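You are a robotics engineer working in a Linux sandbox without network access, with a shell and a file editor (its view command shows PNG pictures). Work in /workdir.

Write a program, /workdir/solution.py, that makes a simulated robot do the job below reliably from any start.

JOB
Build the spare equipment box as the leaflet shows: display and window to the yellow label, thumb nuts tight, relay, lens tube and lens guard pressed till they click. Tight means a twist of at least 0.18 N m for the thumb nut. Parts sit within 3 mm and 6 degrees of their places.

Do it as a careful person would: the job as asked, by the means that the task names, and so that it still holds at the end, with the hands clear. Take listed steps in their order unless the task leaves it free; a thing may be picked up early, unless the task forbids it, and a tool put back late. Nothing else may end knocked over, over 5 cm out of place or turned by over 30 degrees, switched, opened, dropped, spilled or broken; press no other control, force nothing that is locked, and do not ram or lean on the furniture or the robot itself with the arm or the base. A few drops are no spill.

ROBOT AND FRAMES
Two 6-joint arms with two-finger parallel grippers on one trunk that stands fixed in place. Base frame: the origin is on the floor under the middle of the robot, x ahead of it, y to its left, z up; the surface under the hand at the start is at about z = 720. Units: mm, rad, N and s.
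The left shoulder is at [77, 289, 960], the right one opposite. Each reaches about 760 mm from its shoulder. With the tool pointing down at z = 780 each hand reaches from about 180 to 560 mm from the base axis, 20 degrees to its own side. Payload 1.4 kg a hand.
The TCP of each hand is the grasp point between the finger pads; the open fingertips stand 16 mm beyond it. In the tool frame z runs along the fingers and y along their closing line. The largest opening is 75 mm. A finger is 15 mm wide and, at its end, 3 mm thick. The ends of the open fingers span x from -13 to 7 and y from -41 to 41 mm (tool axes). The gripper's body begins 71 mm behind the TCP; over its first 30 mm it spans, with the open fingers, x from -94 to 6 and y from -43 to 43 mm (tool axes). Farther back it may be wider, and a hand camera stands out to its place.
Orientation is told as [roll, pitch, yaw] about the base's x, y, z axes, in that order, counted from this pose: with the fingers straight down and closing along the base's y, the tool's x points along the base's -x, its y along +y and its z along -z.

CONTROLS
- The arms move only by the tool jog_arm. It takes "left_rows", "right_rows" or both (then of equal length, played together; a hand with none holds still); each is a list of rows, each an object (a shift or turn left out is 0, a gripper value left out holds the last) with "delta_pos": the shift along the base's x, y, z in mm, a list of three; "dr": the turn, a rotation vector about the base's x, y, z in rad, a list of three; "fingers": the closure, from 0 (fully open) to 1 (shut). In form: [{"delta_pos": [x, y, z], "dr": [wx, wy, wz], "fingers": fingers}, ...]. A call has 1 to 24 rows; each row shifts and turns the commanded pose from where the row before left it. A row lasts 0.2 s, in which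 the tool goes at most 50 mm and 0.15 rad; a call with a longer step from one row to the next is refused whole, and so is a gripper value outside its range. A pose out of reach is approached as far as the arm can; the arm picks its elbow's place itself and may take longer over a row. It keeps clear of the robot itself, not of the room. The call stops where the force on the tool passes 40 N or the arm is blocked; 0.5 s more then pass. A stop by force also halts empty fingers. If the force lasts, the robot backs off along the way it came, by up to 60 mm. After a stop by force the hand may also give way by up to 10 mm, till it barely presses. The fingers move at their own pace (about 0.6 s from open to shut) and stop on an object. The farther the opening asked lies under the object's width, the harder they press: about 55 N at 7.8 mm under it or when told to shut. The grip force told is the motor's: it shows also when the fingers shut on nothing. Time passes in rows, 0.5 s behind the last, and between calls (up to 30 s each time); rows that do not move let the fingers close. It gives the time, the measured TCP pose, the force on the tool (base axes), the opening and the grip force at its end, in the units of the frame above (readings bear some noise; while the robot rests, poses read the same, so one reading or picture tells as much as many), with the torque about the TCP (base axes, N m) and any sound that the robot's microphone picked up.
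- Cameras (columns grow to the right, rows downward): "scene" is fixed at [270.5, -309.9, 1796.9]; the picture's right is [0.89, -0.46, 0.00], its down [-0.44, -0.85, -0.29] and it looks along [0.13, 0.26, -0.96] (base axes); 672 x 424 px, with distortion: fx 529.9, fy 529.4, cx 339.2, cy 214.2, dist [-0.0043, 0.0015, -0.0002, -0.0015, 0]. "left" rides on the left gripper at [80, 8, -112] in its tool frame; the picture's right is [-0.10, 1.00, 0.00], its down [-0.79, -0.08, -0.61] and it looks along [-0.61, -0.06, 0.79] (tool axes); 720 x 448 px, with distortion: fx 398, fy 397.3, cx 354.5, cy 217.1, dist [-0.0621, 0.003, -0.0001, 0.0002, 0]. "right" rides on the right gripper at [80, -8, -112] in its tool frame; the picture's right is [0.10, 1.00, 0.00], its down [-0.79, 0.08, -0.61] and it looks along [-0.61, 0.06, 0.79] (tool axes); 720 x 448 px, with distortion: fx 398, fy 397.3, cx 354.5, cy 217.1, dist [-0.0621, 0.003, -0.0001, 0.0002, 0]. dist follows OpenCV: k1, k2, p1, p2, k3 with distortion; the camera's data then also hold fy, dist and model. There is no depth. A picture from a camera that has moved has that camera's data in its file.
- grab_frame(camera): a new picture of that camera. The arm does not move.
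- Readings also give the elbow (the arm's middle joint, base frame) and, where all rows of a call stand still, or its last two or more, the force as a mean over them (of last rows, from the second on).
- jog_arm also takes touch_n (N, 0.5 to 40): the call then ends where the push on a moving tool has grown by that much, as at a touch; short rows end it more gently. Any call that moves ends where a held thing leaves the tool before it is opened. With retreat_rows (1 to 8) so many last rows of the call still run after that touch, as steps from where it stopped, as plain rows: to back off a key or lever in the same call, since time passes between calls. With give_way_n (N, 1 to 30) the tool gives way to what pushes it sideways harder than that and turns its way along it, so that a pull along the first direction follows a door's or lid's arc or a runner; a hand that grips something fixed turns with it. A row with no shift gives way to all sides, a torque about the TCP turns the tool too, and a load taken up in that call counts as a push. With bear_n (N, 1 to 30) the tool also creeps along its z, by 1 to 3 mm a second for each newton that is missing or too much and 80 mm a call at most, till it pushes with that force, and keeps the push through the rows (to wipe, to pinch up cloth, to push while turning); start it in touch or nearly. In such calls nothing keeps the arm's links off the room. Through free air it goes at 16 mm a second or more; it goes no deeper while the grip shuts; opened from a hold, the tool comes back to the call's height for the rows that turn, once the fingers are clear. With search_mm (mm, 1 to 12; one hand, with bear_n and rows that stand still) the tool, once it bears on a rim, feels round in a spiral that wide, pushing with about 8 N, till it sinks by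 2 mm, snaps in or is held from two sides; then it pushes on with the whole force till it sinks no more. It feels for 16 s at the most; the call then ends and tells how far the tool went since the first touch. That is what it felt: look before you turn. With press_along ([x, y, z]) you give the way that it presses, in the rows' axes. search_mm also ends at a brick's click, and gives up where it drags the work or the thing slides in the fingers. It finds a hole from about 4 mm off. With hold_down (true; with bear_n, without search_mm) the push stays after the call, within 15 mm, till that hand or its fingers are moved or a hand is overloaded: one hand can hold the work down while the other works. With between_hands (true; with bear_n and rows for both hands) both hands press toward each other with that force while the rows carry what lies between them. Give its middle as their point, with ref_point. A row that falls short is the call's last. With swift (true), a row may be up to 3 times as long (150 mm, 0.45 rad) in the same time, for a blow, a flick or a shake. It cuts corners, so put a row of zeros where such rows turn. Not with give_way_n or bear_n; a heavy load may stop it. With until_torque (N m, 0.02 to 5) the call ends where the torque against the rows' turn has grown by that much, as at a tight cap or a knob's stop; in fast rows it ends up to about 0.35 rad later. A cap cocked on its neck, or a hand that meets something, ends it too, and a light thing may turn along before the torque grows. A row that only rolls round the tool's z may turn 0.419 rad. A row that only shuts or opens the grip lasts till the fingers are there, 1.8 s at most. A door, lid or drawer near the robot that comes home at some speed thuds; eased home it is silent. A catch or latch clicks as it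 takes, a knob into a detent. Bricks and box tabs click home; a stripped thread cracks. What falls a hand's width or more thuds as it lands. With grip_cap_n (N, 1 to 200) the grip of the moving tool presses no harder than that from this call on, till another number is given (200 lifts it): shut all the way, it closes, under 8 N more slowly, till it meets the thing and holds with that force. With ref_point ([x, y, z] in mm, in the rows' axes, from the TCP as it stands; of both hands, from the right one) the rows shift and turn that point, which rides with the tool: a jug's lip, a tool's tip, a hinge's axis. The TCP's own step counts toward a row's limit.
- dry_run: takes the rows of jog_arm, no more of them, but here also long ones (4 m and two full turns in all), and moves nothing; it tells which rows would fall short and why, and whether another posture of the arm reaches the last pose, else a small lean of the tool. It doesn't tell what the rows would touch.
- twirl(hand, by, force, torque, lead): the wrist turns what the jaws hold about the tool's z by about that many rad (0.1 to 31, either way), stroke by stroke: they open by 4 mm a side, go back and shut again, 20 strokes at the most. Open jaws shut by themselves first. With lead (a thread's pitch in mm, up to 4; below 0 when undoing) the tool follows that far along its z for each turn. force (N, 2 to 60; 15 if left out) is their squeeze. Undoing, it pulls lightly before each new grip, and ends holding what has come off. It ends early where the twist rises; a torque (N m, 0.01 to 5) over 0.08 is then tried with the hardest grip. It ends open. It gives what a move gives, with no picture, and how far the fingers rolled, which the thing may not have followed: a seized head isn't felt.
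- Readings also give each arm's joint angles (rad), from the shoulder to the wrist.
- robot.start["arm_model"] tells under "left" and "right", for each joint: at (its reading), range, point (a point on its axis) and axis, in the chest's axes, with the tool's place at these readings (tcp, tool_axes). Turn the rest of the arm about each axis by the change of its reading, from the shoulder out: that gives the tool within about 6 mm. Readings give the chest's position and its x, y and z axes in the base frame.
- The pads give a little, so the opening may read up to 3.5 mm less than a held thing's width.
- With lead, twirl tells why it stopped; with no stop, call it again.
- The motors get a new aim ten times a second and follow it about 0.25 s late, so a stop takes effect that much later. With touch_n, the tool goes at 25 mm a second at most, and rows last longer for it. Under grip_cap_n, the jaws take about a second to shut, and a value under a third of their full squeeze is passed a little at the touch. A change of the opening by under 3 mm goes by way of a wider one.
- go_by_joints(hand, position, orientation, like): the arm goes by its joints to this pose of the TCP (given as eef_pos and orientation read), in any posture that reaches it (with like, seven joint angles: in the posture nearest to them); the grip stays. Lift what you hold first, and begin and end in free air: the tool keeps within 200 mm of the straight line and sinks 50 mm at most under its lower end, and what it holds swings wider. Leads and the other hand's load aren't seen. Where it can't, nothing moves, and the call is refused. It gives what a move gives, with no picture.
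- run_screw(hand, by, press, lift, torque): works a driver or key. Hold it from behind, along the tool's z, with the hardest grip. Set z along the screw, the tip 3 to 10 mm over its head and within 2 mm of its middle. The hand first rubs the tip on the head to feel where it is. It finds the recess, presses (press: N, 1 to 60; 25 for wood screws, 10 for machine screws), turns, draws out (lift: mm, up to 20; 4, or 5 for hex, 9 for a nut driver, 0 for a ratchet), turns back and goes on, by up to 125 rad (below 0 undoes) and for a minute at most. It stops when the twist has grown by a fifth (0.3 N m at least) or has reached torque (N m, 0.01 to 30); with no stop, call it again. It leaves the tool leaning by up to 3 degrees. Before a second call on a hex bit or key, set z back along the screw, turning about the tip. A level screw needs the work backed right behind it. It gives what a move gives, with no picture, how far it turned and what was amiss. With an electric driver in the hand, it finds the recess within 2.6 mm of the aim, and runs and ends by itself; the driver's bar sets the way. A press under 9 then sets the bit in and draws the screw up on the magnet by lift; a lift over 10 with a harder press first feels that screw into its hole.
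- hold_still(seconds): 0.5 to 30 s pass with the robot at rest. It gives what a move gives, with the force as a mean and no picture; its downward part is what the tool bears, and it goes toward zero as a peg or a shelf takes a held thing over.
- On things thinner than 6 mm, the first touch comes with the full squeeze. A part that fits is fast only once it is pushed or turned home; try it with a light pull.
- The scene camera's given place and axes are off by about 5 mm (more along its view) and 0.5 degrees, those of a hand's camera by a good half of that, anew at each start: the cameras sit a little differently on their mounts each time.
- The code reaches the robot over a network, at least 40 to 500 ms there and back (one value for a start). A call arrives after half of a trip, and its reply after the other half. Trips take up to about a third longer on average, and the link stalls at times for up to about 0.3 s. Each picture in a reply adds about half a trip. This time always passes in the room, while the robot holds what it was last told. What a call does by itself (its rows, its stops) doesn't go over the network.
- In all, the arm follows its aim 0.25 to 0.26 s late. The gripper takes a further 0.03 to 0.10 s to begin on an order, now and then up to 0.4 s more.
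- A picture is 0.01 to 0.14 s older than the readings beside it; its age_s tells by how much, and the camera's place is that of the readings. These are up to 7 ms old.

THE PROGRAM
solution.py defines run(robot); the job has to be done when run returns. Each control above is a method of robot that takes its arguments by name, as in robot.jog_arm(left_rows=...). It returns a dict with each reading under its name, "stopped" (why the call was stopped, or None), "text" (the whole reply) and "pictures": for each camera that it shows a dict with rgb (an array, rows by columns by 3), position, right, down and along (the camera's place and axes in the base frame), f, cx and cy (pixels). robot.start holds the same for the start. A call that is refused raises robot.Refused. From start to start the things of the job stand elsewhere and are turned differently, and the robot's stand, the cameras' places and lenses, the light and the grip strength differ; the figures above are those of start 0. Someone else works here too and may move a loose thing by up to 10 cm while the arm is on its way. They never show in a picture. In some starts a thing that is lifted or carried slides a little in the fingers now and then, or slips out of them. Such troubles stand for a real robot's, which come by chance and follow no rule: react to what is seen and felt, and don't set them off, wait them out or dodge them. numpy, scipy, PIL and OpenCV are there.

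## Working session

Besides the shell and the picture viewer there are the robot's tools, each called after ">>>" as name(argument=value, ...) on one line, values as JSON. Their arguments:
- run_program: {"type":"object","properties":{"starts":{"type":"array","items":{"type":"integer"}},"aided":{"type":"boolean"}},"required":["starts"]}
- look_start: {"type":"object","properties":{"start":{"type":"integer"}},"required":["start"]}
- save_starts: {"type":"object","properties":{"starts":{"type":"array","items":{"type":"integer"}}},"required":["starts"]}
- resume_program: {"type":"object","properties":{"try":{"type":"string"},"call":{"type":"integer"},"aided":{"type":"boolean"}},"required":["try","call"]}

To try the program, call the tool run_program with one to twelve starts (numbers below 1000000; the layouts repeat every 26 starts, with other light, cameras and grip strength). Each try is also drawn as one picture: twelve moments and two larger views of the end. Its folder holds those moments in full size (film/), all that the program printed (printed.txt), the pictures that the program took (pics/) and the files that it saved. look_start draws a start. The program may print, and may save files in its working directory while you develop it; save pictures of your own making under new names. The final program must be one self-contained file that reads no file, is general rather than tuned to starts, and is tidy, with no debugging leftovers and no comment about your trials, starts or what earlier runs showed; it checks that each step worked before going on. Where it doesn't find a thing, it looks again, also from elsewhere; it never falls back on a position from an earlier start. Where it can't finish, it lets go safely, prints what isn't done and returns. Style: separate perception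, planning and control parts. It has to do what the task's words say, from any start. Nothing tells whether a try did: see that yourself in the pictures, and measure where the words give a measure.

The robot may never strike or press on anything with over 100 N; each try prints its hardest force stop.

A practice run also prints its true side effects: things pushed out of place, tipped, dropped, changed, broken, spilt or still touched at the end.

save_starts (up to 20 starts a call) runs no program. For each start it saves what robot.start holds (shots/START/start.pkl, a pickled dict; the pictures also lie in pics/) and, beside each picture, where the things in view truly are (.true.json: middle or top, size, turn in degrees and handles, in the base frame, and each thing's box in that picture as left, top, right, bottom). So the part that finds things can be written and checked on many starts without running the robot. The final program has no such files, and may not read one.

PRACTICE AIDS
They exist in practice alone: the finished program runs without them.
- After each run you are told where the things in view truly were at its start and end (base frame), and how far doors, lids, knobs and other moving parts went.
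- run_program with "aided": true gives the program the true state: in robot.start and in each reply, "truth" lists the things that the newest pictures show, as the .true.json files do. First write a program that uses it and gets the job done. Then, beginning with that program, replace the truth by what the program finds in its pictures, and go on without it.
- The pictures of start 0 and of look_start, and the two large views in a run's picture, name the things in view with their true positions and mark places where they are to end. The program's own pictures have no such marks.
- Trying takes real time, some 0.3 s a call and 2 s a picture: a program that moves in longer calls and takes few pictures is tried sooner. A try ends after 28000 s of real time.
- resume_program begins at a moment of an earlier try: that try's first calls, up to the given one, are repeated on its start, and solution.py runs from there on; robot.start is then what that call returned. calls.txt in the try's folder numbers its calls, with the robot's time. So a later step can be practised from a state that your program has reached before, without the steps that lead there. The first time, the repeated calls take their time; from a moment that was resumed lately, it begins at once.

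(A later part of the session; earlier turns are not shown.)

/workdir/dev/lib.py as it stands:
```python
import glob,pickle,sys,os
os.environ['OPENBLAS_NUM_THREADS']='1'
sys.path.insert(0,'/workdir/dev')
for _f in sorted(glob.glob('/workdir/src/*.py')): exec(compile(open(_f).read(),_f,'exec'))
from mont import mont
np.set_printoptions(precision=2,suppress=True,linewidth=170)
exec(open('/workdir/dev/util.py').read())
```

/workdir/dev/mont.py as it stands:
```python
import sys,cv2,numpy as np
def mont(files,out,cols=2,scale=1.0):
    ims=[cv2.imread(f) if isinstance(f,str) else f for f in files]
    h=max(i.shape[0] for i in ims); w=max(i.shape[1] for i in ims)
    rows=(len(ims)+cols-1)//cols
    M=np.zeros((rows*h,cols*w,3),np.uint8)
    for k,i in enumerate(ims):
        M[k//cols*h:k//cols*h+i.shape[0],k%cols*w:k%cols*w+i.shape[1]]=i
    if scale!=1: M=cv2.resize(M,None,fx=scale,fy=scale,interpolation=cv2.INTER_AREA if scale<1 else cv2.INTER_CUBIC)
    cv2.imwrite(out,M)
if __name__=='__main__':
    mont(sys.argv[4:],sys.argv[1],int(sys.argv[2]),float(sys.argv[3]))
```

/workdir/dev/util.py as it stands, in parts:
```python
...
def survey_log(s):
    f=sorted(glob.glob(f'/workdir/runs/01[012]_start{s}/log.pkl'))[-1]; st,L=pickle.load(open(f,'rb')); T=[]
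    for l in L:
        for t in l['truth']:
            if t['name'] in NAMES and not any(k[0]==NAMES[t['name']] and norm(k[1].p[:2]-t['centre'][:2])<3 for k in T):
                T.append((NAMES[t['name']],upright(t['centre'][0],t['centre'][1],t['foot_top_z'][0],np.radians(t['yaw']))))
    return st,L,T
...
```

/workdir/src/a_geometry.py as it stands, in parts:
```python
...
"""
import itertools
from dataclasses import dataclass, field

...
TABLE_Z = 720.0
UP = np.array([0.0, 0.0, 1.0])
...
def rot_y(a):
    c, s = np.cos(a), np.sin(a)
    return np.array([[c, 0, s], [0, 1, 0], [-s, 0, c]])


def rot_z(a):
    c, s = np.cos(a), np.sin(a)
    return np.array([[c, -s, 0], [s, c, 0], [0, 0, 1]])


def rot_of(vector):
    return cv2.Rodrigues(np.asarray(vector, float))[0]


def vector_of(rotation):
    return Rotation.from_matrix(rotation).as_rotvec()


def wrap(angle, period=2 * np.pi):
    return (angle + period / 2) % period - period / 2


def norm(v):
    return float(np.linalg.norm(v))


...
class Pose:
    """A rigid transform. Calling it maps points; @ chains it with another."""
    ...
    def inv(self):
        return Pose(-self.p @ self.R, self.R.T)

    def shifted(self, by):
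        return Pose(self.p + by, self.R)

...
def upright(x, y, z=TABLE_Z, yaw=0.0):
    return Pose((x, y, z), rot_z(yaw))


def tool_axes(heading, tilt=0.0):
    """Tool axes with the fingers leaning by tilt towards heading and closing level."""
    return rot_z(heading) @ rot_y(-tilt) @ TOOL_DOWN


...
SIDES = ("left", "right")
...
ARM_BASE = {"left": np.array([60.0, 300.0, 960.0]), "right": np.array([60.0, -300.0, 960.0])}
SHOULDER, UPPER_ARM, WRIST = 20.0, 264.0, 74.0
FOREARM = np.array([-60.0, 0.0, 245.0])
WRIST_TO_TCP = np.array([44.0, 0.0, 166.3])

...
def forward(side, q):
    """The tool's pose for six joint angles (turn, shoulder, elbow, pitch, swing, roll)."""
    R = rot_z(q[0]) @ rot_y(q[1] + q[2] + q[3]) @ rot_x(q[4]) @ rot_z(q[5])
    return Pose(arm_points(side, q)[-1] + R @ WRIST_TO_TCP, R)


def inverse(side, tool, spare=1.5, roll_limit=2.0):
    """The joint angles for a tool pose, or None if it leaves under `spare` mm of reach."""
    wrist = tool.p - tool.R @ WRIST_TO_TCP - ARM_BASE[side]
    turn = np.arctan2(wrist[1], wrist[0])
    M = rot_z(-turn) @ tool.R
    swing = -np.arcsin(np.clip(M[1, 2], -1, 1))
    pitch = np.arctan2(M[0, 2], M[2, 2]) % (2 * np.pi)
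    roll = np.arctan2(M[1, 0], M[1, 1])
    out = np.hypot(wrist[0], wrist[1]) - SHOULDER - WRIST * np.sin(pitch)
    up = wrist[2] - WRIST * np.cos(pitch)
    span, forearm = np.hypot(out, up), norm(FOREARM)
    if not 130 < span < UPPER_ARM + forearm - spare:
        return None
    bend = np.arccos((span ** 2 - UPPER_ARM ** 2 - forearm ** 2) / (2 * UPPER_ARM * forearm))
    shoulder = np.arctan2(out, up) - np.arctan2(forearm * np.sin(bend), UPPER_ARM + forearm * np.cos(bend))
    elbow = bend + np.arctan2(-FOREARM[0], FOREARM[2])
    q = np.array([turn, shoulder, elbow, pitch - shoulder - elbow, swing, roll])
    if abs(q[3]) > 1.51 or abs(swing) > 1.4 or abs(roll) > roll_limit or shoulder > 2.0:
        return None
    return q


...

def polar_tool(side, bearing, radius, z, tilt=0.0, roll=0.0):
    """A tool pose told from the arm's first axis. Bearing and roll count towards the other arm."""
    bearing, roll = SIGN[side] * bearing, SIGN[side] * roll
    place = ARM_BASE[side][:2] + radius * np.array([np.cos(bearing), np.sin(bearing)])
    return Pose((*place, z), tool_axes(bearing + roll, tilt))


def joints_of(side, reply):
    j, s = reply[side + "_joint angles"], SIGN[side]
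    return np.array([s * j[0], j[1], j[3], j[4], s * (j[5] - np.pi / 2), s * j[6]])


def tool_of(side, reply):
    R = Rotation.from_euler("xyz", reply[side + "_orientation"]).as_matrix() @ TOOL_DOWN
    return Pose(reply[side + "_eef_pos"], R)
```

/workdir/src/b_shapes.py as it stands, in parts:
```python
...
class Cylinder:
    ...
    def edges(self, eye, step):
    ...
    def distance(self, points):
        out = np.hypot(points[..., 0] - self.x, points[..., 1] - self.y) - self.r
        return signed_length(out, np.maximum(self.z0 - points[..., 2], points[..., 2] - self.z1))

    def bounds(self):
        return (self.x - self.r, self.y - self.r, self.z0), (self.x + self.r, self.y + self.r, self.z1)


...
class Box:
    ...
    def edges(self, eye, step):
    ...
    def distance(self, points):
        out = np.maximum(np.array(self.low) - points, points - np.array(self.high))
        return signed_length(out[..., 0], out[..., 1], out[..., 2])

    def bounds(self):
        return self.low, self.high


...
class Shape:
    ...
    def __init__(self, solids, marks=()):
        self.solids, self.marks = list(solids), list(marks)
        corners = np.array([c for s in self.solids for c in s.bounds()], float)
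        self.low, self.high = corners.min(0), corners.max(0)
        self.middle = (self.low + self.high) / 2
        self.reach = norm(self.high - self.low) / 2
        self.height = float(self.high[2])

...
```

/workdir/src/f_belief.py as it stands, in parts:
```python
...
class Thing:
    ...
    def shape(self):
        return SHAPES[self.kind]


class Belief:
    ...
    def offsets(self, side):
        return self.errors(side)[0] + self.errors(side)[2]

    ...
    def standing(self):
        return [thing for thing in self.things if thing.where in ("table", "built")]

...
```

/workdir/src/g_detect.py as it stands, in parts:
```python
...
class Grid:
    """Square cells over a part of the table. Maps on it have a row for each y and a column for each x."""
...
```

View /workdir/view/m.png

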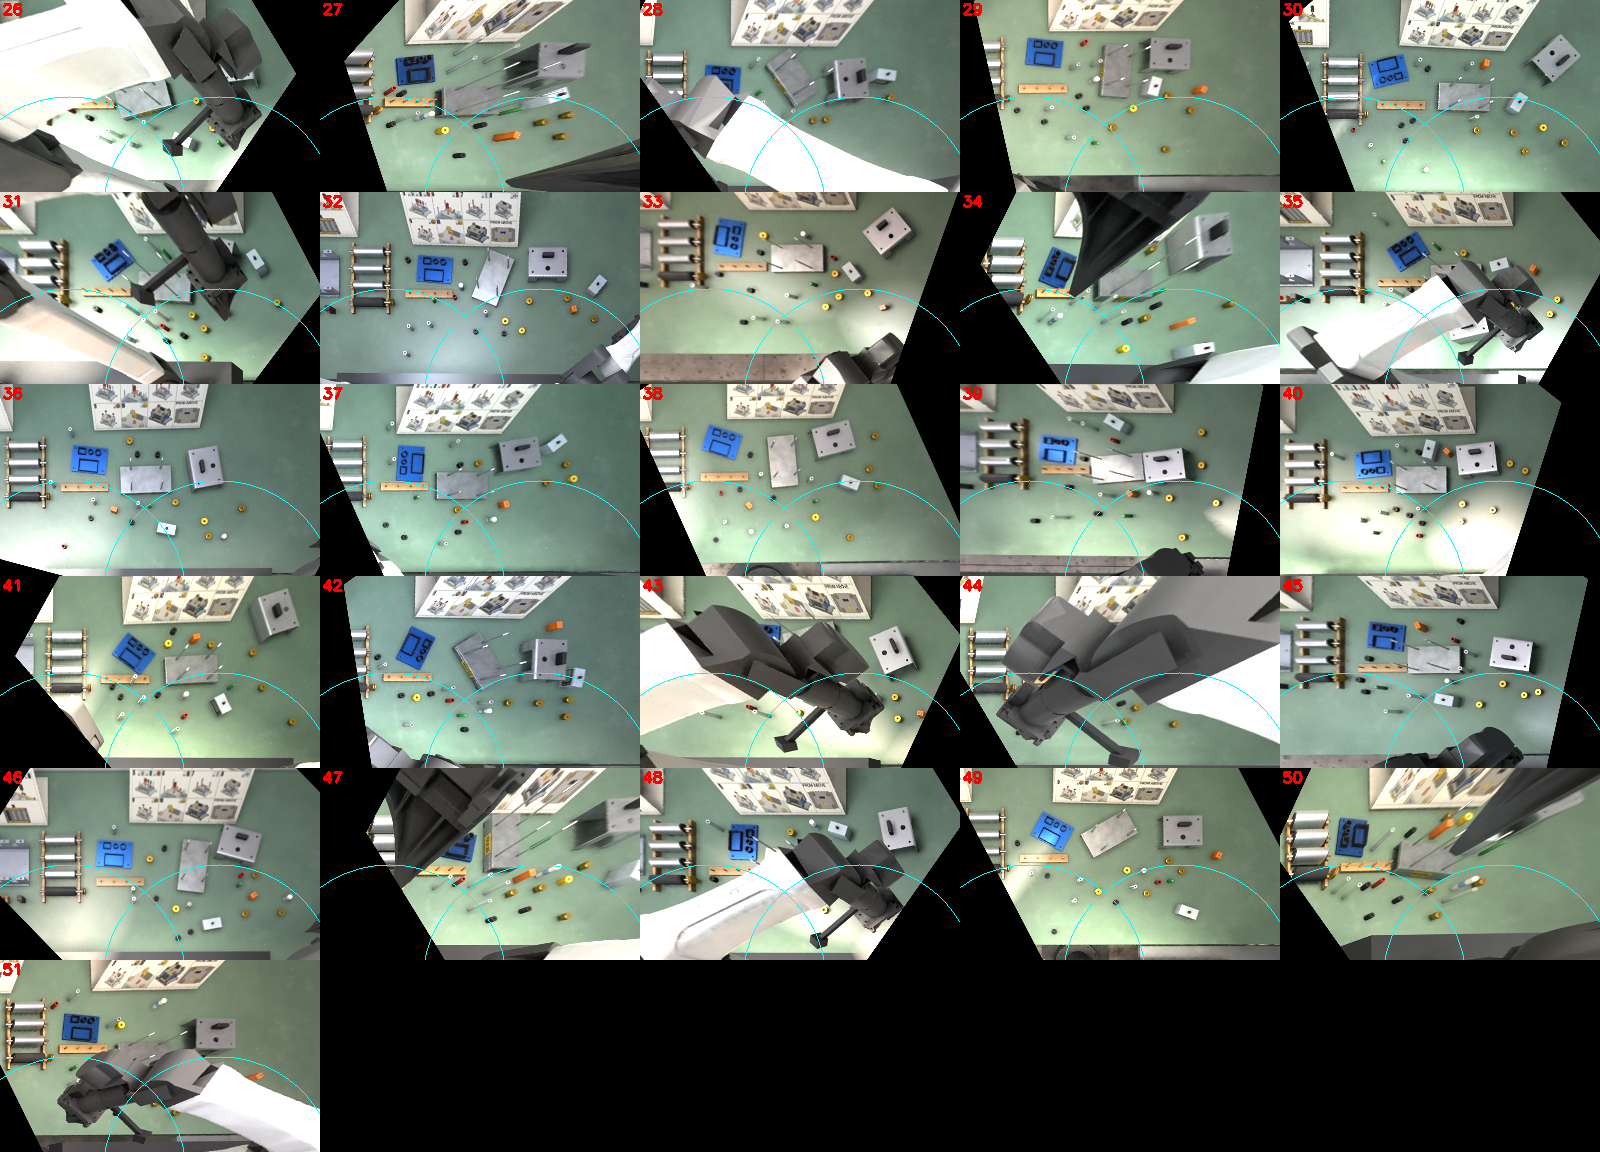

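```bash
cd /workdir && python - <<'E'
import re
def sub(f,a,b,n=1):
    s=open(f).read(); assert s.count(a)>=1,(f,a); open(f,'w').write(s.replace(a,b) if n==0 else s.replace(a,b,n))
sub('src/b_shapes.py','''    def bounds(self):
        return (self.x - self.r, self.y - self.r, self.z0), (self.x + self.r, self.y + self.r, self.z1)
''','''    def corners(self):
        a = np.arange(16) * np.pi / 8
        return np.array([(self.x + self.r * np.cos(b), self.y + self.r * np.sin(b), z) for b in a for z in (self.z0, self.z1)])
''')
sub('src/b_shapes.py','''    def bounds(self):
        return self.low, self.high
''','''    def corners(self):
        return np.array(list(itertools.product(*zip(self.low, self.high))), float)

    def skin(self, step):
        """Points all over the faces."""
        lines = [np.linspace(a, b, int(np.ceil((b - a) / step)) + 1) for a, b in zip(self.low, self.high)]
        points = np.stack(np.meshgrid(*lines), -1).reshape(-1, 3)
        return points[self.distance(points) > -1e-6]
''')
sub('src/b_shapes.py','''        corners = np.array([c for s in self.solids for c in s.bounds()], float)
        self.low, self.high = corners.min(0), corners.max(0)
''','''        self.hulls = [solid.corners() for solid in self.solids]
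        self.corners = np.vstack(self.hulls)
        self.low, self.high = self.corners.min(0), self.corners.max(0)
        self.radius = float(np.hypot(*self.corners[:, :2].T).max())
''')
sub('src/a_geometry.py','''def inverse(side, tool, spare=1.5, roll_limit=2.0):
    """The joint angles for a tool pose, or None if it leaves under `spare` mm of reach."""''','''def within_limits(q):
    return q[1] < 2.0 and STRAIGHT_ELBOW + 0.14 < q[2] < 2.85 and bool((np.abs(q[3:]) < (1.51, 1.4, 2.0)).all())


def inverse(side, tool):
    """The joint angles for a tool pose, or None if there are none. Their limits are not checked."""''')
sub('src/a_geometry.py','if not 130 < span < UPPER_ARM + forearm - spare:','if not 50 < span < UPPER_ARM + forearm:')
sub('src/a_geometry.py','''    elbow = bend + np.arctan2(-FOREARM[0], FOREARM[2])
    q = np.array([turn, shoulder, elbow, pitch - shoulder - elbow, swing, roll])
    if abs(q[3]) > 1.51 or abs(swing) > 1.4 or abs(roll) > roll_limit or shoulder > 2.0:
        return None
    return q
''','''    elbow = bend + STRAIGHT_ELBOW
    return np.array([turn, shoulder, elbow, pitch - shoulder - elbow, swing, roll])
''')
sub('src/a_geometry.py','''WRIST_TO_TCP =''','''STRAIGHT_ELBOW = np.arctan2(-FOREARM[0], FOREARM[2])
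WRIST_TO_TCP =''')
sub('src/a_geometry.py','''def polar_tool(''','''def polar_of(side, point):
    """The direction and the level distance of a point from the arm's first axis."""
    x, y = point[:2] - ARM_BASE[side][:2]
    return float(np.arctan2(y, x)), float(np.hypot(x, y))


def polar_tool(''')
sub('src/a_geometry.py','import itertools\n','import functools\nimport itertools\n')
E
python - <<'E'
import pickle,glob
st,L=pickle.load(open(glob.glob('/workdir/runs/010_start26/log.pkl')[0],'rb'))
for j in st['arm_model']['right']['joints'] if isinstance(st['arm_model']['right'],dict) and 'joints' in st['arm_model']['right'] else [st['arm_model']['right']]: print(j)
print(L[3]['o']['text']); print(list(st.keys()))
E
```

```text
{'at': [0.48136, 0.17872, 0.0, 1.49802, 1.46171, 1.56731, 0.48049], 'range': [[-2.58309, 3.01942], [-1.53589, 2.05949], [0.0, 0.0], [0.03491, 3.05433], [-1.53589, 1.53589], [0.03491, 3.10669], [-2.05949, 2.05949]], 'point': [[60.0, -300.0, -40.9], [77.7, -290.7, 0.0], [77.7, -290.7, 0.0], [119.3, -269.0, 259.8], [340.9, -153.3, 293.5], [376.1, -134.9, 219.7], [341.1, -153.0, 184.3]], 'axis': [[0.0, 0.0, 1.0], [-0.463, 0.8864, 0.0], [0.0, 0.0, 0.0], [-0.463, 0.8864, 0.0], [-0.463, 0.8864, 0.0], [-0.8864, -0.463, -0.0031], [0.0012, 0.0044, -1.0]], 'slides': [False, False, False, False, False, False, False], 'tcp': [297.3, -152.5, 53.2], 'tool_axes': [[-1.0, -0.0009, -0.0012], [-0.0009, 1.0, 0.0044], [0.0012, 0.0044, -1.0]]}
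t: 19.3
left_eef_pos: [245.5, 439.5, 981.2]
left_orientation: [0.004, -0.003, 0.647]
left_ft_force: [3.5, 1.8, 2.0]
left_moment: [0.0, -0.04, 0.03]
left_opening: 0.0
left_grip_force: 41.4
left_joint angles: [-0.642, 0.012, 0.0, 1.808, 1.319, 1.574, 0.005]
left_elbow: [80.7, 312.4, 1223.9]
right_eef_pos: [215.5, -494.8, 982.1]
right_orientation: [-0.004, 0.0, -0.9]
right_ft_force: [-0.1, 0.4, 0.5]
right_moment: [0.03, 0.03, -0.03]
right_opening: 0.0
right_grip_force: 40.0
right_joint angles: [-0.895, 0.08, 0.0, 1.735, 1.326, 1.574, 0.005]
right_elbow: [87.0, -329.7, 1222.1]
left joints allow a turn about the tool's z of: [2.094, -2.094]
chest position: [0.0, -0.0, 960.0]
chest axes: [[1.0, 0.0, 0.0], [0.0, 1.0, 0.0], [0.0, 0.0, 1.0]]
['stopped', 'text', 't', 'left_eef_pos', 'left_orientation', 'left_ft_force', 'left_moment', 'left_opening', 'left_grip_force', 'left_joint angles', 'left_elbow', 'right_eef_pos', 'right_orientation', 'right_ft_force', 'right_moment', 'right_opening', 'right_grip_force', 'right_joint angles', 'right_elbow', 'chest position', 'chest axes', 'truth', 'pictures', 'arm_model']
```

```bash
cd /workdir && cat > dev/t9.py <<'E'
exec(open('/workdir/dev/lib.py').read())
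for s in (26,27,33,40):
    st,L,T=survey_log(s)
    for side in SIDES:
        D=[];C=[]
        for l in L[1:]:
            if l['cam']!=side: continue
            r=tool_of(side,l['o']); f=forward(side,joints_of(side,l['o']))
            D.append(np.r_[r.p-f.p,np.degrees(vector_of(r.R@f.R.T))]); C.append(np.r_[r.p-l['cmd'][0],np.degrees(vector_of(r.R@l['cmd'][1].T))])
        print(s,side,np.mean(D,0),np.std(D,0),'cmd',np.mean(C,0),np.std(C,0))
E
python dev/t9.py
```

```text
26 left [ 0.02  0.   -0.06  0.02  0.02  0.  ] [0.28 0.27 0.24 0.04 0.05 0.05] cmd [ 0.72  0.28  0.01 -0.    0.01  0.02] [1.27 1.06 0.67 0.19 0.14 0.15]
26 right [ 0.    0.02 -0.04 -0.03 -0.01 -0.01] [0.18 0.17 0.31 0.06 0.05 0.05] cmd [ 0.44  0.23  0.17 -0.11 -0.06 -0.03] [1.18 1.17 1.06 0.15 0.14 0.18]
27 left [-0.04  0.14 -0.08  0.01 -0.    0.04] [0.24 0.3  0.39 0.04 0.07 0.06] cmd [-0.1   0.31  0.2  -0.02  0.    0.05] [0.65 0.5  0.53 0.13 0.14 0.12]
27 right [-0.03 -0.04 -0.07 -0.    0.02  0.01] [0.24 0.22 0.22 0.05 0.07 0.05] cmd [ 0.17 -0.44  0.08  0.01  0.07 -0.04] [0.61 0.4  0.57 0.13 0.14 0.17]
33 left [-0.02  0.02 -0.02 -0.02 -0.    0.03] [0.19 0.21 0.2  0.04 0.05 0.05] cmd [ 0.6   0.53 -0.44 -0.02 -0.01  0.19] [1.09 0.67 0.88 0.14 0.1  0.13]
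33 right [-0.05 -0.01  0.01 -0.01 -0.01  0.03] [0.23 0.33 0.3  0.05 0.07 0.05] cmd [ 0.67 -0.82 -0.38  0.01 -0.06 -0.05] [1.04 0.93 0.75 0.16 0.1  0.22]
40 left [-0.04 -0.06  0.02  0.    0.   -0.04] [0.33 0.26 0.17 0.05 0.06 0.06] cmd [-0.2   0.41  0.13 -0.01  0.11  0.08] [1.18 1.25 0.64 0.16 0.18 0.22]
40 right [-0.08  0.03 -0.25  0.    0.02  0.  ] [0.15 0.27 0.29 0.04 0.05 0.06] cmd [ 0.33 -0.87  0.07 -0.01  0.02 -0.04] [0.77 0.57 0.75 0.17 0.14 0.17]
```

```bash
cd /workdir && cat > src/k_room.py <<'E'
# ======================================================================================
# Planning: free space
# ======================================================================================

FLOOR = Grid((100, -800), (900, 760), 1.0)
FIXED = "fixed"
# Clearances: level, upright.
FINGER_MARGIN, BODY_MARGIN, TRAVEL_MARGIN = (2, 1.4), (7, 5), (16, 14)


def disc(radius):
    return cv2.getStructuringElement(cv2.MORPH_ELLIPSE, (2 * int(radius) + 1,) * 2)


def floor_cells(points):
    """Rows and columns on the floor's grid."""
    cells = np.clip(np.round(FLOOR.cells(points)).astype(int), 0, np.array(FLOOR.size) - 1)
    return cells[..., 1], cells[..., 0]


def paint_hull(image, corners, value, grow=0):
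    outline = cv2.convexHull(np.round(FLOOR.cells(corners) * 16).astype(np.int32))
    cv2.fillConvexPoly(image, outline, value, shift=4)
    if grow:
        cv2.polylines(image, [outline], True, value, 2 * grow, shift=4)


class Clutter:
    """What is not part of the job: how high it stands over the table, and where the table is bare."""

    def __init__(self, heights, bare):
        self.bare = bare
        self.heights = {level: cv2.dilate(heights, disc(level)) for level, _ in (FINGER_MARGIN, BODY_MARGIN, TRAVEL_MARGIN)}


class Room:
    """Height maps of the table with parts on it. What clears them also clears them from straight above."""

    def __init__(self, clutter, poses):
        self.clutter, self.poses = clutter, poses
        hulls = [(pose(hull), thing) for thing, pose in poses.items() for hull in thing.shape.hulls]
        hulls.sort(key=lambda entry: entry[0][:, 2].max())
        self.owners = [FIXED] + [thing for _, thing in hulls]
        self.tops = np.array([TABLE_Z] + [corners[:, 2].max() for corners, _ in hulls])
        self.maps = {level: np.zeros(FLOOR.size[::-1], np.uint8) for level in clutter.heights}
        for (level, image), (number, (corners, _)) in itertools.product(self.maps.items(), enumerate(hulls, 1)):
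            paint_hull(image, corners, number, level)

    def blockers(self, points, margin):
        """The parts that come within the margin of these points; FIXED stands for all else."""
        level, gap = margin
        cells, low = floor_cells(points), points[:, 2] - gap
        numbers = self.maps[level][cells]
        found = {self.owners[n] for n in np.unique(numbers[low < self.tops[numbers]])}
        return found | ({FIXED} if (low < TABLE_Z + self.clutter.heights[level][cells]).any() else set())

    def hand_blockers(self, side, tool, opening):
        return self.blockers(tool(finger_points(opening)), FINGER_MARGIN) | self.blockers(tool(body_points(side)), BODY_MARGIN)

    def clearance(self, reserved=()):
        """For each cell, the distance to the nearest part, clutter, table edge or reserved hull."""
        free = (self.clutter.bare & (self.maps[FINGER_MARGIN[0]] == 0)).astype(np.uint8)
        for corners in reserved:
            paint_hull(free, corners, 0)
        return cv2.distanceTransform(free, cv2.DIST_L2, 5)


@functools.cache
def one_finger():
    points = []
    for z in np.concatenate([np.arange(FINGER_TIP, -20, -3), np.arange(-20, -66, -5)]):
        far, thick = (np.interp(-z, -FINGER[:, 0], FINGER[:, n]) for n in (1, 2))
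        step = 3.5 if z > -20 else 6
        points += [(x, y, z) for x in np.linspace(far, FINGER_FRONT, int((FINGER_FRONT - far) / step) + 2)
                   for y in np.linspace(0, thick, int(thick / step) + 2)]
    return np.array(points)


def finger_points(opening):
    finger = one_finger() + (0, opening / 2, 0)
    return np.vstack([finger, finger * (1, -1, 1)])


@functools.cache
def body_points(side):
    """Points on the gripper's body, the wrist, the camera's stalk and the camera."""
    x, y, z = CAMERA_AT[side]
    cube = Pose((x, y, z), rot_y(-0.657))(Box((-10, -10, -20), (10, 10, 0)).skin(10))
    boxes = Box((-94, -45, -101), (6, 45, -68)), Box((-84, -40, -205), (-4, 40, -101)), Box((0, y - 8, -140), (x, y + 8, -120))
    return np.vstack([cube, *(box.skin(12) for box in boxes)])


def hand_touches(side, tool, opening, shape, pose):
    """Whether the open hand comes too near to this one shape."""
    local = pose.inv() @ tool
    return (shape.distance(local(finger_points(opening))).min() < 1.2
            or shape.distance(local(body_points(side))).min() < 6)


# ======================================================================================
# Planning: paths
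# ======================================================================================

def joints_for(belief, side, tool):
    """The joint readings at which the hand truly has this pose, or None if it can't."""
    q = inverse(side, tool)
    if q is not None and within_limits(q) and within_limits(q - belief.offsets(side)):
        return q - belief.offsets(side)
    return None


def between(a, b, share):
    return Pose(a.p + share * (b.p - a.p), rot_of(share * vector_of(b.R @ a.R.T)) @ a.R)


def lifted(belief, side, tool, level):
    """The pose raised to at least this level and drawn in until the arm reaches it."""
    bearing, _ = polar_of(side, tool.p)
    for back in range(0, 200, 10):
        raised = tool.raised(max(level - tool.p[2], 0)).shifted(rot_z(bearing) @ (-back, 0, 0))
        if joints_for(belief, side, raised) is not None:
            return raised
    return None


def plan_route(belief, room, side, start, goal, opening, load=()):
    """The lowest clear way across: the poses over start and goal between which the joints turn evenly.

    load holds the corners of what is carried, in the tool's frame."""
    cloud = np.vstack([finger_points(opening)[::3], body_points(side)[::2], np.reshape(load, (-1, 3))])
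    for level in np.arange(max(start.p[2], goal.p[2]) - 60, 1080, 15):
        ends = [lifted(belief, side, tool, level) for tool in (start, goal)]
        if None in ends:
            break
        a, b = (inverse(side, tool) for tool in ends)
        across = (forward(side, q) for q in np.linspace(a, b, int(np.abs(b - a).max() / 0.03) + 2))
        slanted = [between(tool, end, share) for tool, end in zip((start, goal), ends)
                   for share in (0.25, 0.5, 0.75) if norm(tool.p[:2] - end.p[:2]) > 1]
        if not (any(room.blockers(tool(cloud), TRAVEL_MARGIN) for tool in across)
                or any(room.blockers(tool(cloud), FINGER_MARGIN) for tool in slanted)):
            return ends
    return None


E
cat > src/l_grips.py <<'E'
# ======================================================================================
# Planning: grips
# ======================================================================================

@dataclass(frozen=True)
class Hold:
    """Where a part can be pinched. The fingers stay above `floor`; `across` is their closing line, if only one fits."""
    width: float
    floor: float
    across: float = None
    at: tuple = (0.0, 0.0)
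    cost: float = 0.0


ALONG_X, ALONG_Y = 0.0, np.pi / 2
HOLDS = {
    "damper": [Hold(20, 3.5)],
    "sleeve": [Hold(14, 22), Hold(14, 31, cost=0.5)],
    "nut": [Hold(25, 4.5)],
    "cell": [Hold(14, 14)],
    "drier": [Hold(18, 14)],
    "relay": [Hold(18, 14, ALONG_Y), Hold(24, 14, ALONG_X)],
    "tube": [Hold(16, 7)],
    "guard": [Hold(26, 3.5)],
    "gauge": [Hold(39.5, 18, ALONG_Y), Hold(9.5, 37, cost=3)],
    "plate": [Hold(46.7, 6.5, ALONG_Y, GAUGE_SEAT), Hold(23.4, 6.5, at=DRIER_SEAT, cost=3),
              Hold(19.6, 6.5, at=CELL_SEAT, cost=3)],
    "hood": [Hold(15, 53, ALONG_Y, (0.0, HOOD_HANDLE_Y)), Hold(44, 53, ALONG_X, (0.0, HOOD_HANDLE_Y), cost=0.5)],
    "bracket": [Hold(5, 27, at=stud) for stud in STUDS],
}
ORIENTED = ("plate", "gauge", "hood")
PINCH = np.array([0.5, 0.0, 9.0])
TILTS = np.radians([0, 10, 20, 28, 35, 41, 46, 50, 53, 56, 60, 64])
BUILD_TILTS = TILTS[:1]
HEADINGS = np.radians(np.arange(-105, 106, 15))
PICK_GAPS, RELEASE_GAPS = (10.0, 6.5, 4.0), (5.0, 3.0)


@dataclass
class Grip:
    side: str
    hold: Hold
    tilt: float
    heading: float
    tool: Pose
    opening: float
    blockers: set
    cost: float
    key: tuple


def grip_tool(hold, pose, heading, tilt):
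    axes = tool_axes(heading, tilt)
    height = hold.floor + 7 * np.cos(tilt) + 6.5 * abs(np.sin(tilt))
    return Pose(pose((*hold.at, height)) - axes @ PINCH, axes)


def make_grip(belief, room, thing, pose, side, hold, heading, tilt, gaps, rise):
    """This grip with its best opening, or None if the arm can't take it and rise from it.

    Two grips with the same key hold a part in the same way."""
    tool = grip_tool(hold, pose, heading, tilt)
    joints = [joints_for(belief, side, tool.raised(z)) for z in (0, rise)]
    if any(q is None for q in joints):
        return None
    bend = min(q[2] for q in joints) - STRAIGHT_ELBOW
    cost = hold.cost + 3 * abs(tilt) + 0.3 * joints[0][5] ** 2 + abs(joints[0][4]) + 4 * max(0.5 - bend, 0)
    key = side, hold, tilt, round(np.degrees(heading - pose.yaw)) % 360 if thing.kind in ORIENTED else 0
    best = None
    for number, gap in enumerate(gaps):
        opening = min(hold.width + 2 * gap, FULL_OPENING)
        blockers = room.hand_blockers(side, tool, opening)
        if FIXED not in blockers and not hand_touches(side, tool, opening, thing.shape, pose):
            grip = Grip(side, hold, tilt, heading, tool, opening, blockers, cost + number + 10 * len(blockers), key)
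            best = grip if best is None or grip.cost < best.cost else best
            if not blockers:
                break
    return best


def headings_for(side, hold, pose):
    if hold.across is None:
        return polar_of(side, pose((*hold.at, 0)))[0] + HEADINGS
    return pose.yaw + hold.across + np.array([-1, 1]) * np.pi / 2


def grips_at(belief, room, thing, pose, tilts=TILTS, gaps=PICK_GAPS, rise=50.0):
    """The grips that can take the part at this pose or leave it there, the best first."""
    grips = []
    for side, hold in itertools.product(SIDES, HOLDS[thing.kind]):
        for heading in headings_for(side, hold, pose):
            made = (make_grip(belief, room, thing, pose, side, hold, heading, tilt, gaps, rise) for tilt in tilts)
            grips += itertools.islice(filter(None, made), 3)
    return sorted(grips, key=lambda grip: grip.cost)


def best_by_key(grips):
    return {grip.key: grip for grip in reversed(grips) if not grip.blockers}


# ======================================================================================
# Planning: carrying a part
# ======================================================================================

SPOT_GRID = Grid((230, -680), (710, 640), 12).points().reshape(-1, 2)
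EASY_REACH = (260.0, 450.0)


@dataclass
class Move:
    """One hand takes a part with one grip and leaves it at a pose with the matching one."""
    thing: Thing
    pick: Grip
    place: Grip
    pose: Pose


def direct_move(thing, picks, places, pose):
    ends = best_by_key(places)
    moves = [Move(thing, pick, ends[key], pose) for key, pick in best_by_key(picks).items() if key in ends]
    return min(moves, key=lambda move: move.pick.cost + move.place.cost, default=None)


def free_spots(room, thing, giver, takers, reserved, most=14):
    """Places on the table for a part, within the giver's reach and as near to a taker as may be."""
    spare = room.clearance(reserved)[floor_cells(SPOT_GRID)] - thing.shape.radius
    reach = {side: np.linalg.norm(SPOT_GRID - ARM_BASE[side][:2], axis=1) for side in SIDES}
    awkward = {side: np.abs(r - np.clip(r, *EASY_REACH)) for side, r in reach.items()}
    cost = (np.minimum.reduce([awkward[side] for side in takers]) / 10 + awkward[giver] / 40
            + np.maximum(45 - spare, 0) / 5 + np.linalg.norm(SPOT_GRID - room.poses.get(thing, Pose()).p[:2], axis=1) / 400)
    spots = []
    for n in np.argsort(cost):
        if spare[n] > 10 and all(norm(SPOT_GRID[n] - spot) > 35 for spot in spots):
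            spots.append(SPOT_GRID[n])
            if len(spots) == most:
                break
    return spots


def table_places(belief, room, thing, pose, pick, spot):
    """The ways in which a part held with this grip can be put down at a spot, the best first."""
    for turn in sorted(HEADINGS, key=abs):
        heading = polar_of(pick.side, spot)[0] + turn
        there = upright(*spot, yaw=pose.yaw + heading - pick.heading)
        place = make_grip(belief, room, thing, there, pick.side, pick.hold, heading, pick.tilt, RELEASE_GAPS[:1], 50.0)
        if place and not place.blockers:
            yield Move(thing, pick, place, there)


def table_move(belief, room, thing, picks, wanted=(), reserved=()):
    """A move to a free spot; if it can be, one where the part can next be taken with a wanted key."""
    pose, first = belief.pose(thing), None
    takers = {key[0] for key in wanted} or SIDES
    for pick in sorted(best_by_key(picks).values(), key=lambda grip: grip.cost + 4 * (grip.side not in takers))[:5]:
        for spot in free_spots(room, thing, pick.side, takers, reserved, pose.p):
            for move in table_places(belief, room, thing, pose, pick, spot):
                first = first or move
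                if not wanted or set(wanted) & set(best_by_key(grips_at(belief, room, thing, move.pose, BUILD_TILTS))):
                    return move
                if thing.kind not in ORIENTED + ("relay",):
                    break
    return first


E
python - <<'E'
def sub(f,a,b):
    s=open(f).read(); assert s.count(a)==1,(f,a); open(f,'w').write(s.replace(a,b))
sub('/workdir/src/l_grips.py','def free_spots(room, thing, giver, takers, reserved, most=14):','def free_spots(room, thing, giver, takers, reserved, near, most=14):')
sub('/workdir/src/l_grips.py','room.poses.get(thing, Pose()).p[:2]','near[:2]')
sub('/workdir/src/k_room.py','self.clutter, self.poses = clutter, poses','self.clutter = clutter')
E
cat > src/m_drag.py <<'E'
# ======================================================================================
# Planning: drawing the bracket within reach
# ======================================================================================

UPRIGHT_REACH = 462.0
FRICTION_RADIUS = 72.0
DRAG_GRID = Grid((260, -420), (580, 420), 16).points().reshape(-1, 2)


@dataclass
class Drag:
    """A straight pull at one stud: the bracket's poses and the grips on the way, and the parts in the way."""
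    poses: list
    grips: list
    blockers: set
    cost: float

    def swept(self):
        corners = [pose(SHAPES["bracket"].hulls[0] * (1.2, 1.35, 1)) for pose in self.poses]
        return [np.vstack(pair) for pair in zip(corners, corners[1:])]


def dragged(pose, stud, target, steps):
    """The bracket's poses while a stud is pulled straight to target; its middle trails behind."""
    arm = pose.R @ (*stud, 0)
    start = (pose.p + arm)[:2]
    way, shares = target - start, np.linspace(0, 1, steps)
    course, length = np.arctan2(way[1], way[0]), norm(arm)
    lag = wrap(np.arctan2(arm[1], arm[0]) - course)
    lags = 2 * np.arctan(np.tan(lag / 2) * np.exp(-shares * norm(way) * length / (FRICTION_RADIUS ** 2 + length ** 2)))
    middles = start + np.outer(shares, way) - length * np.column_stack([np.cos(course + lags), np.sin(course + lags)])
    return [upright(x, y, pose.p[2], pose.yaw + a - lag) for (x, y), a in zip(middles, lags)] if abs(lag) < 1.7 else []


def site_cost(pose, parts, spare=0.0):
    """For each part, about how many extra moves it takes with the bracket here, and the cost of studs out of reach.

    parts holds each part's place and radius."""
    studs = pose([(x, y, 0) for x, y in STUDS])[:, :2]
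    bases = np.array([ARM_BASE[side][:2] for side in SIDES])
    beyond = np.linalg.norm(studs[:, None] - bases, axis=-1).max(0) - UPRIGHT_REACH + spare
    able = beyond <= max(beyond.min(), 0)
    distance = np.linalg.norm(parts[:, None, :2] - bases[able], axis=-1).min(1)
    moves = np.where(distance < 490, 0, np.where(distance < 620, 1, np.where(parts[:, 2] > 60, 5, 1.5)))
    return moves, (50 + beyond.min() if beyond.min() > 0 else 0) + 2 * (not able.all())


def sweep_blockers(poses, points, owners):
    """The owners of the points that the bracket comes nearer to than it is, and nearer than is safe."""
    base, hit = SHAPES["bracket"].solids[0], np.zeros(len(points), bool)
    gaps = [base.distance(pose.inv()(points) * (1, 1, 0) + 10 * UP) for pose in poses]
    for pose, gap in zip(poses, gaps):
        hit |= gap < np.minimum(4 + 0.2 * norm(pose.p - poses[0].p), 18).clip(max=gaps[0] - 1)
    return set(owners[hit])


def drag_grips(belief, room, bracket, hold, poses):
    """The best grips, all with one tilt and one turn, that keep a stud in hand along these poses."""
    options = []
    for side, turn, tilt in itertools.product(SIDES, HEADINGS[3:-3:2], TILTS[:8]):
        made = (make_grip(belief, room, bracket, pose, side, hold, polar_of(side, pose((*hold.at, 0)))[0] + turn,
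                          tilt, PICK_GAPS[:1], 90.0 if pose in (poses[0], poses[-1]) else 0.0) for pose in poses)
        grips = list(itertools.takewhile(bool, made))
        if len(grips) == len(poses):
            options.append(grips)
    return min(options, key=lambda grips: max(grip.cost for grip in grips), default=None)


def plan_drag(belief, room, bracket):
    """The pull that saves the most work, or None if the bracket is best left where it is."""
    loose = [thing for thing in belief.standing() if thing.where == "table" and thing is not bracket]
    parts = np.array([(*belief.pose(thing).p[:2], thing.shape.radius) for thing in loose]).reshape(-1, 3)
    outlines = [belief.pose(thing)(thing.shape.edges(1e4 * UP, 8.0)[0]) for thing in loose] + [room.clutter.rim()]
    owners = np.repeat(np.array(loose + [FIXED], object), [len(outline) for outline in outlines])
    points, pose = np.vstack(outlines), belief.pose(bracket)
    pulls = []
    for hold, target in itertools.product(HOLDS["bracket"], DRAG_GRID - (40, 0)):
        ends = dragged(pose, hold.at, target, 2)
        if ends and (room.clutter.bare[floor_cells(ends[1](0.85 * bracket.shape.hulls[0]))]).all():
            moves, cost = site_cost(ends[1], parts, spare=10.0)
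            pulls.append((cost + 1.5 + norm(ends[1].p - pose.p) / 200, moves, hold, target))
    pulls.sort(key=lambda pull: pull[0] + pull[1].sum())
    moves, cost = site_cost(pose, parts)
    drags = [Drag([], [], set(), cost + moves.sum())]
    for cost, moves, hold, target in pulls:
        if cost + moves.sum() > drags[-1].cost:
            break
        poses = dragged(pose, hold.at, target, int(norm(target - pose((*hold.at, 0))[:2]) / 20) + 2)
        blockers = sweep_blockers(poses, points, owners)
        cost += sum(max(n, 1.2 if thing.shape.radius < 60 else 4) if thing in blockers else n for thing, n in zip(loose, moves))
        grips = FIXED not in blockers and cost < drags[-1].cost - 0.3 and drag_grips(belief, room, bracket, hold, poses)
        if grips:
            drags.append(Drag(poses, grips, blockers.union(*(grip.blockers for grip in grips)), cost))
    return drags[-1] if drags[-1].poses else None


E
python - <<'E'
def sub(f,a,b):
    s=open(f).read(); assert s.count(a)==1,(f,a); open(f,'w').write(s.replace(a,b))
sub('/workdir/src/k_room.py','''FINGER_MARGIN, BODY_MARGIN, TRAVEL_MARGIN)}
''','''FINGER_MARGIN, BODY_MARGIN, TRAVEL_MARGIN)}

    def rim(self):
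        """Points along the outline of all that stands on the table."""
        outlines = cv2.findContours((self.heights[FINGER_MARGIN[0]] > 0).astype(np.uint8), cv2.RETR_LIST, cv2.CHAIN_APPROX_NONE)[0]
        places = FLOOR.place(*np.vstack([np.zeros((1, 2))] + [outline[::8, 0] for outline in outlines]).T)
        return np.column_stack([places, np.full(len(places), TABLE_Z)])
''')
E
```

```text
(no output)
```

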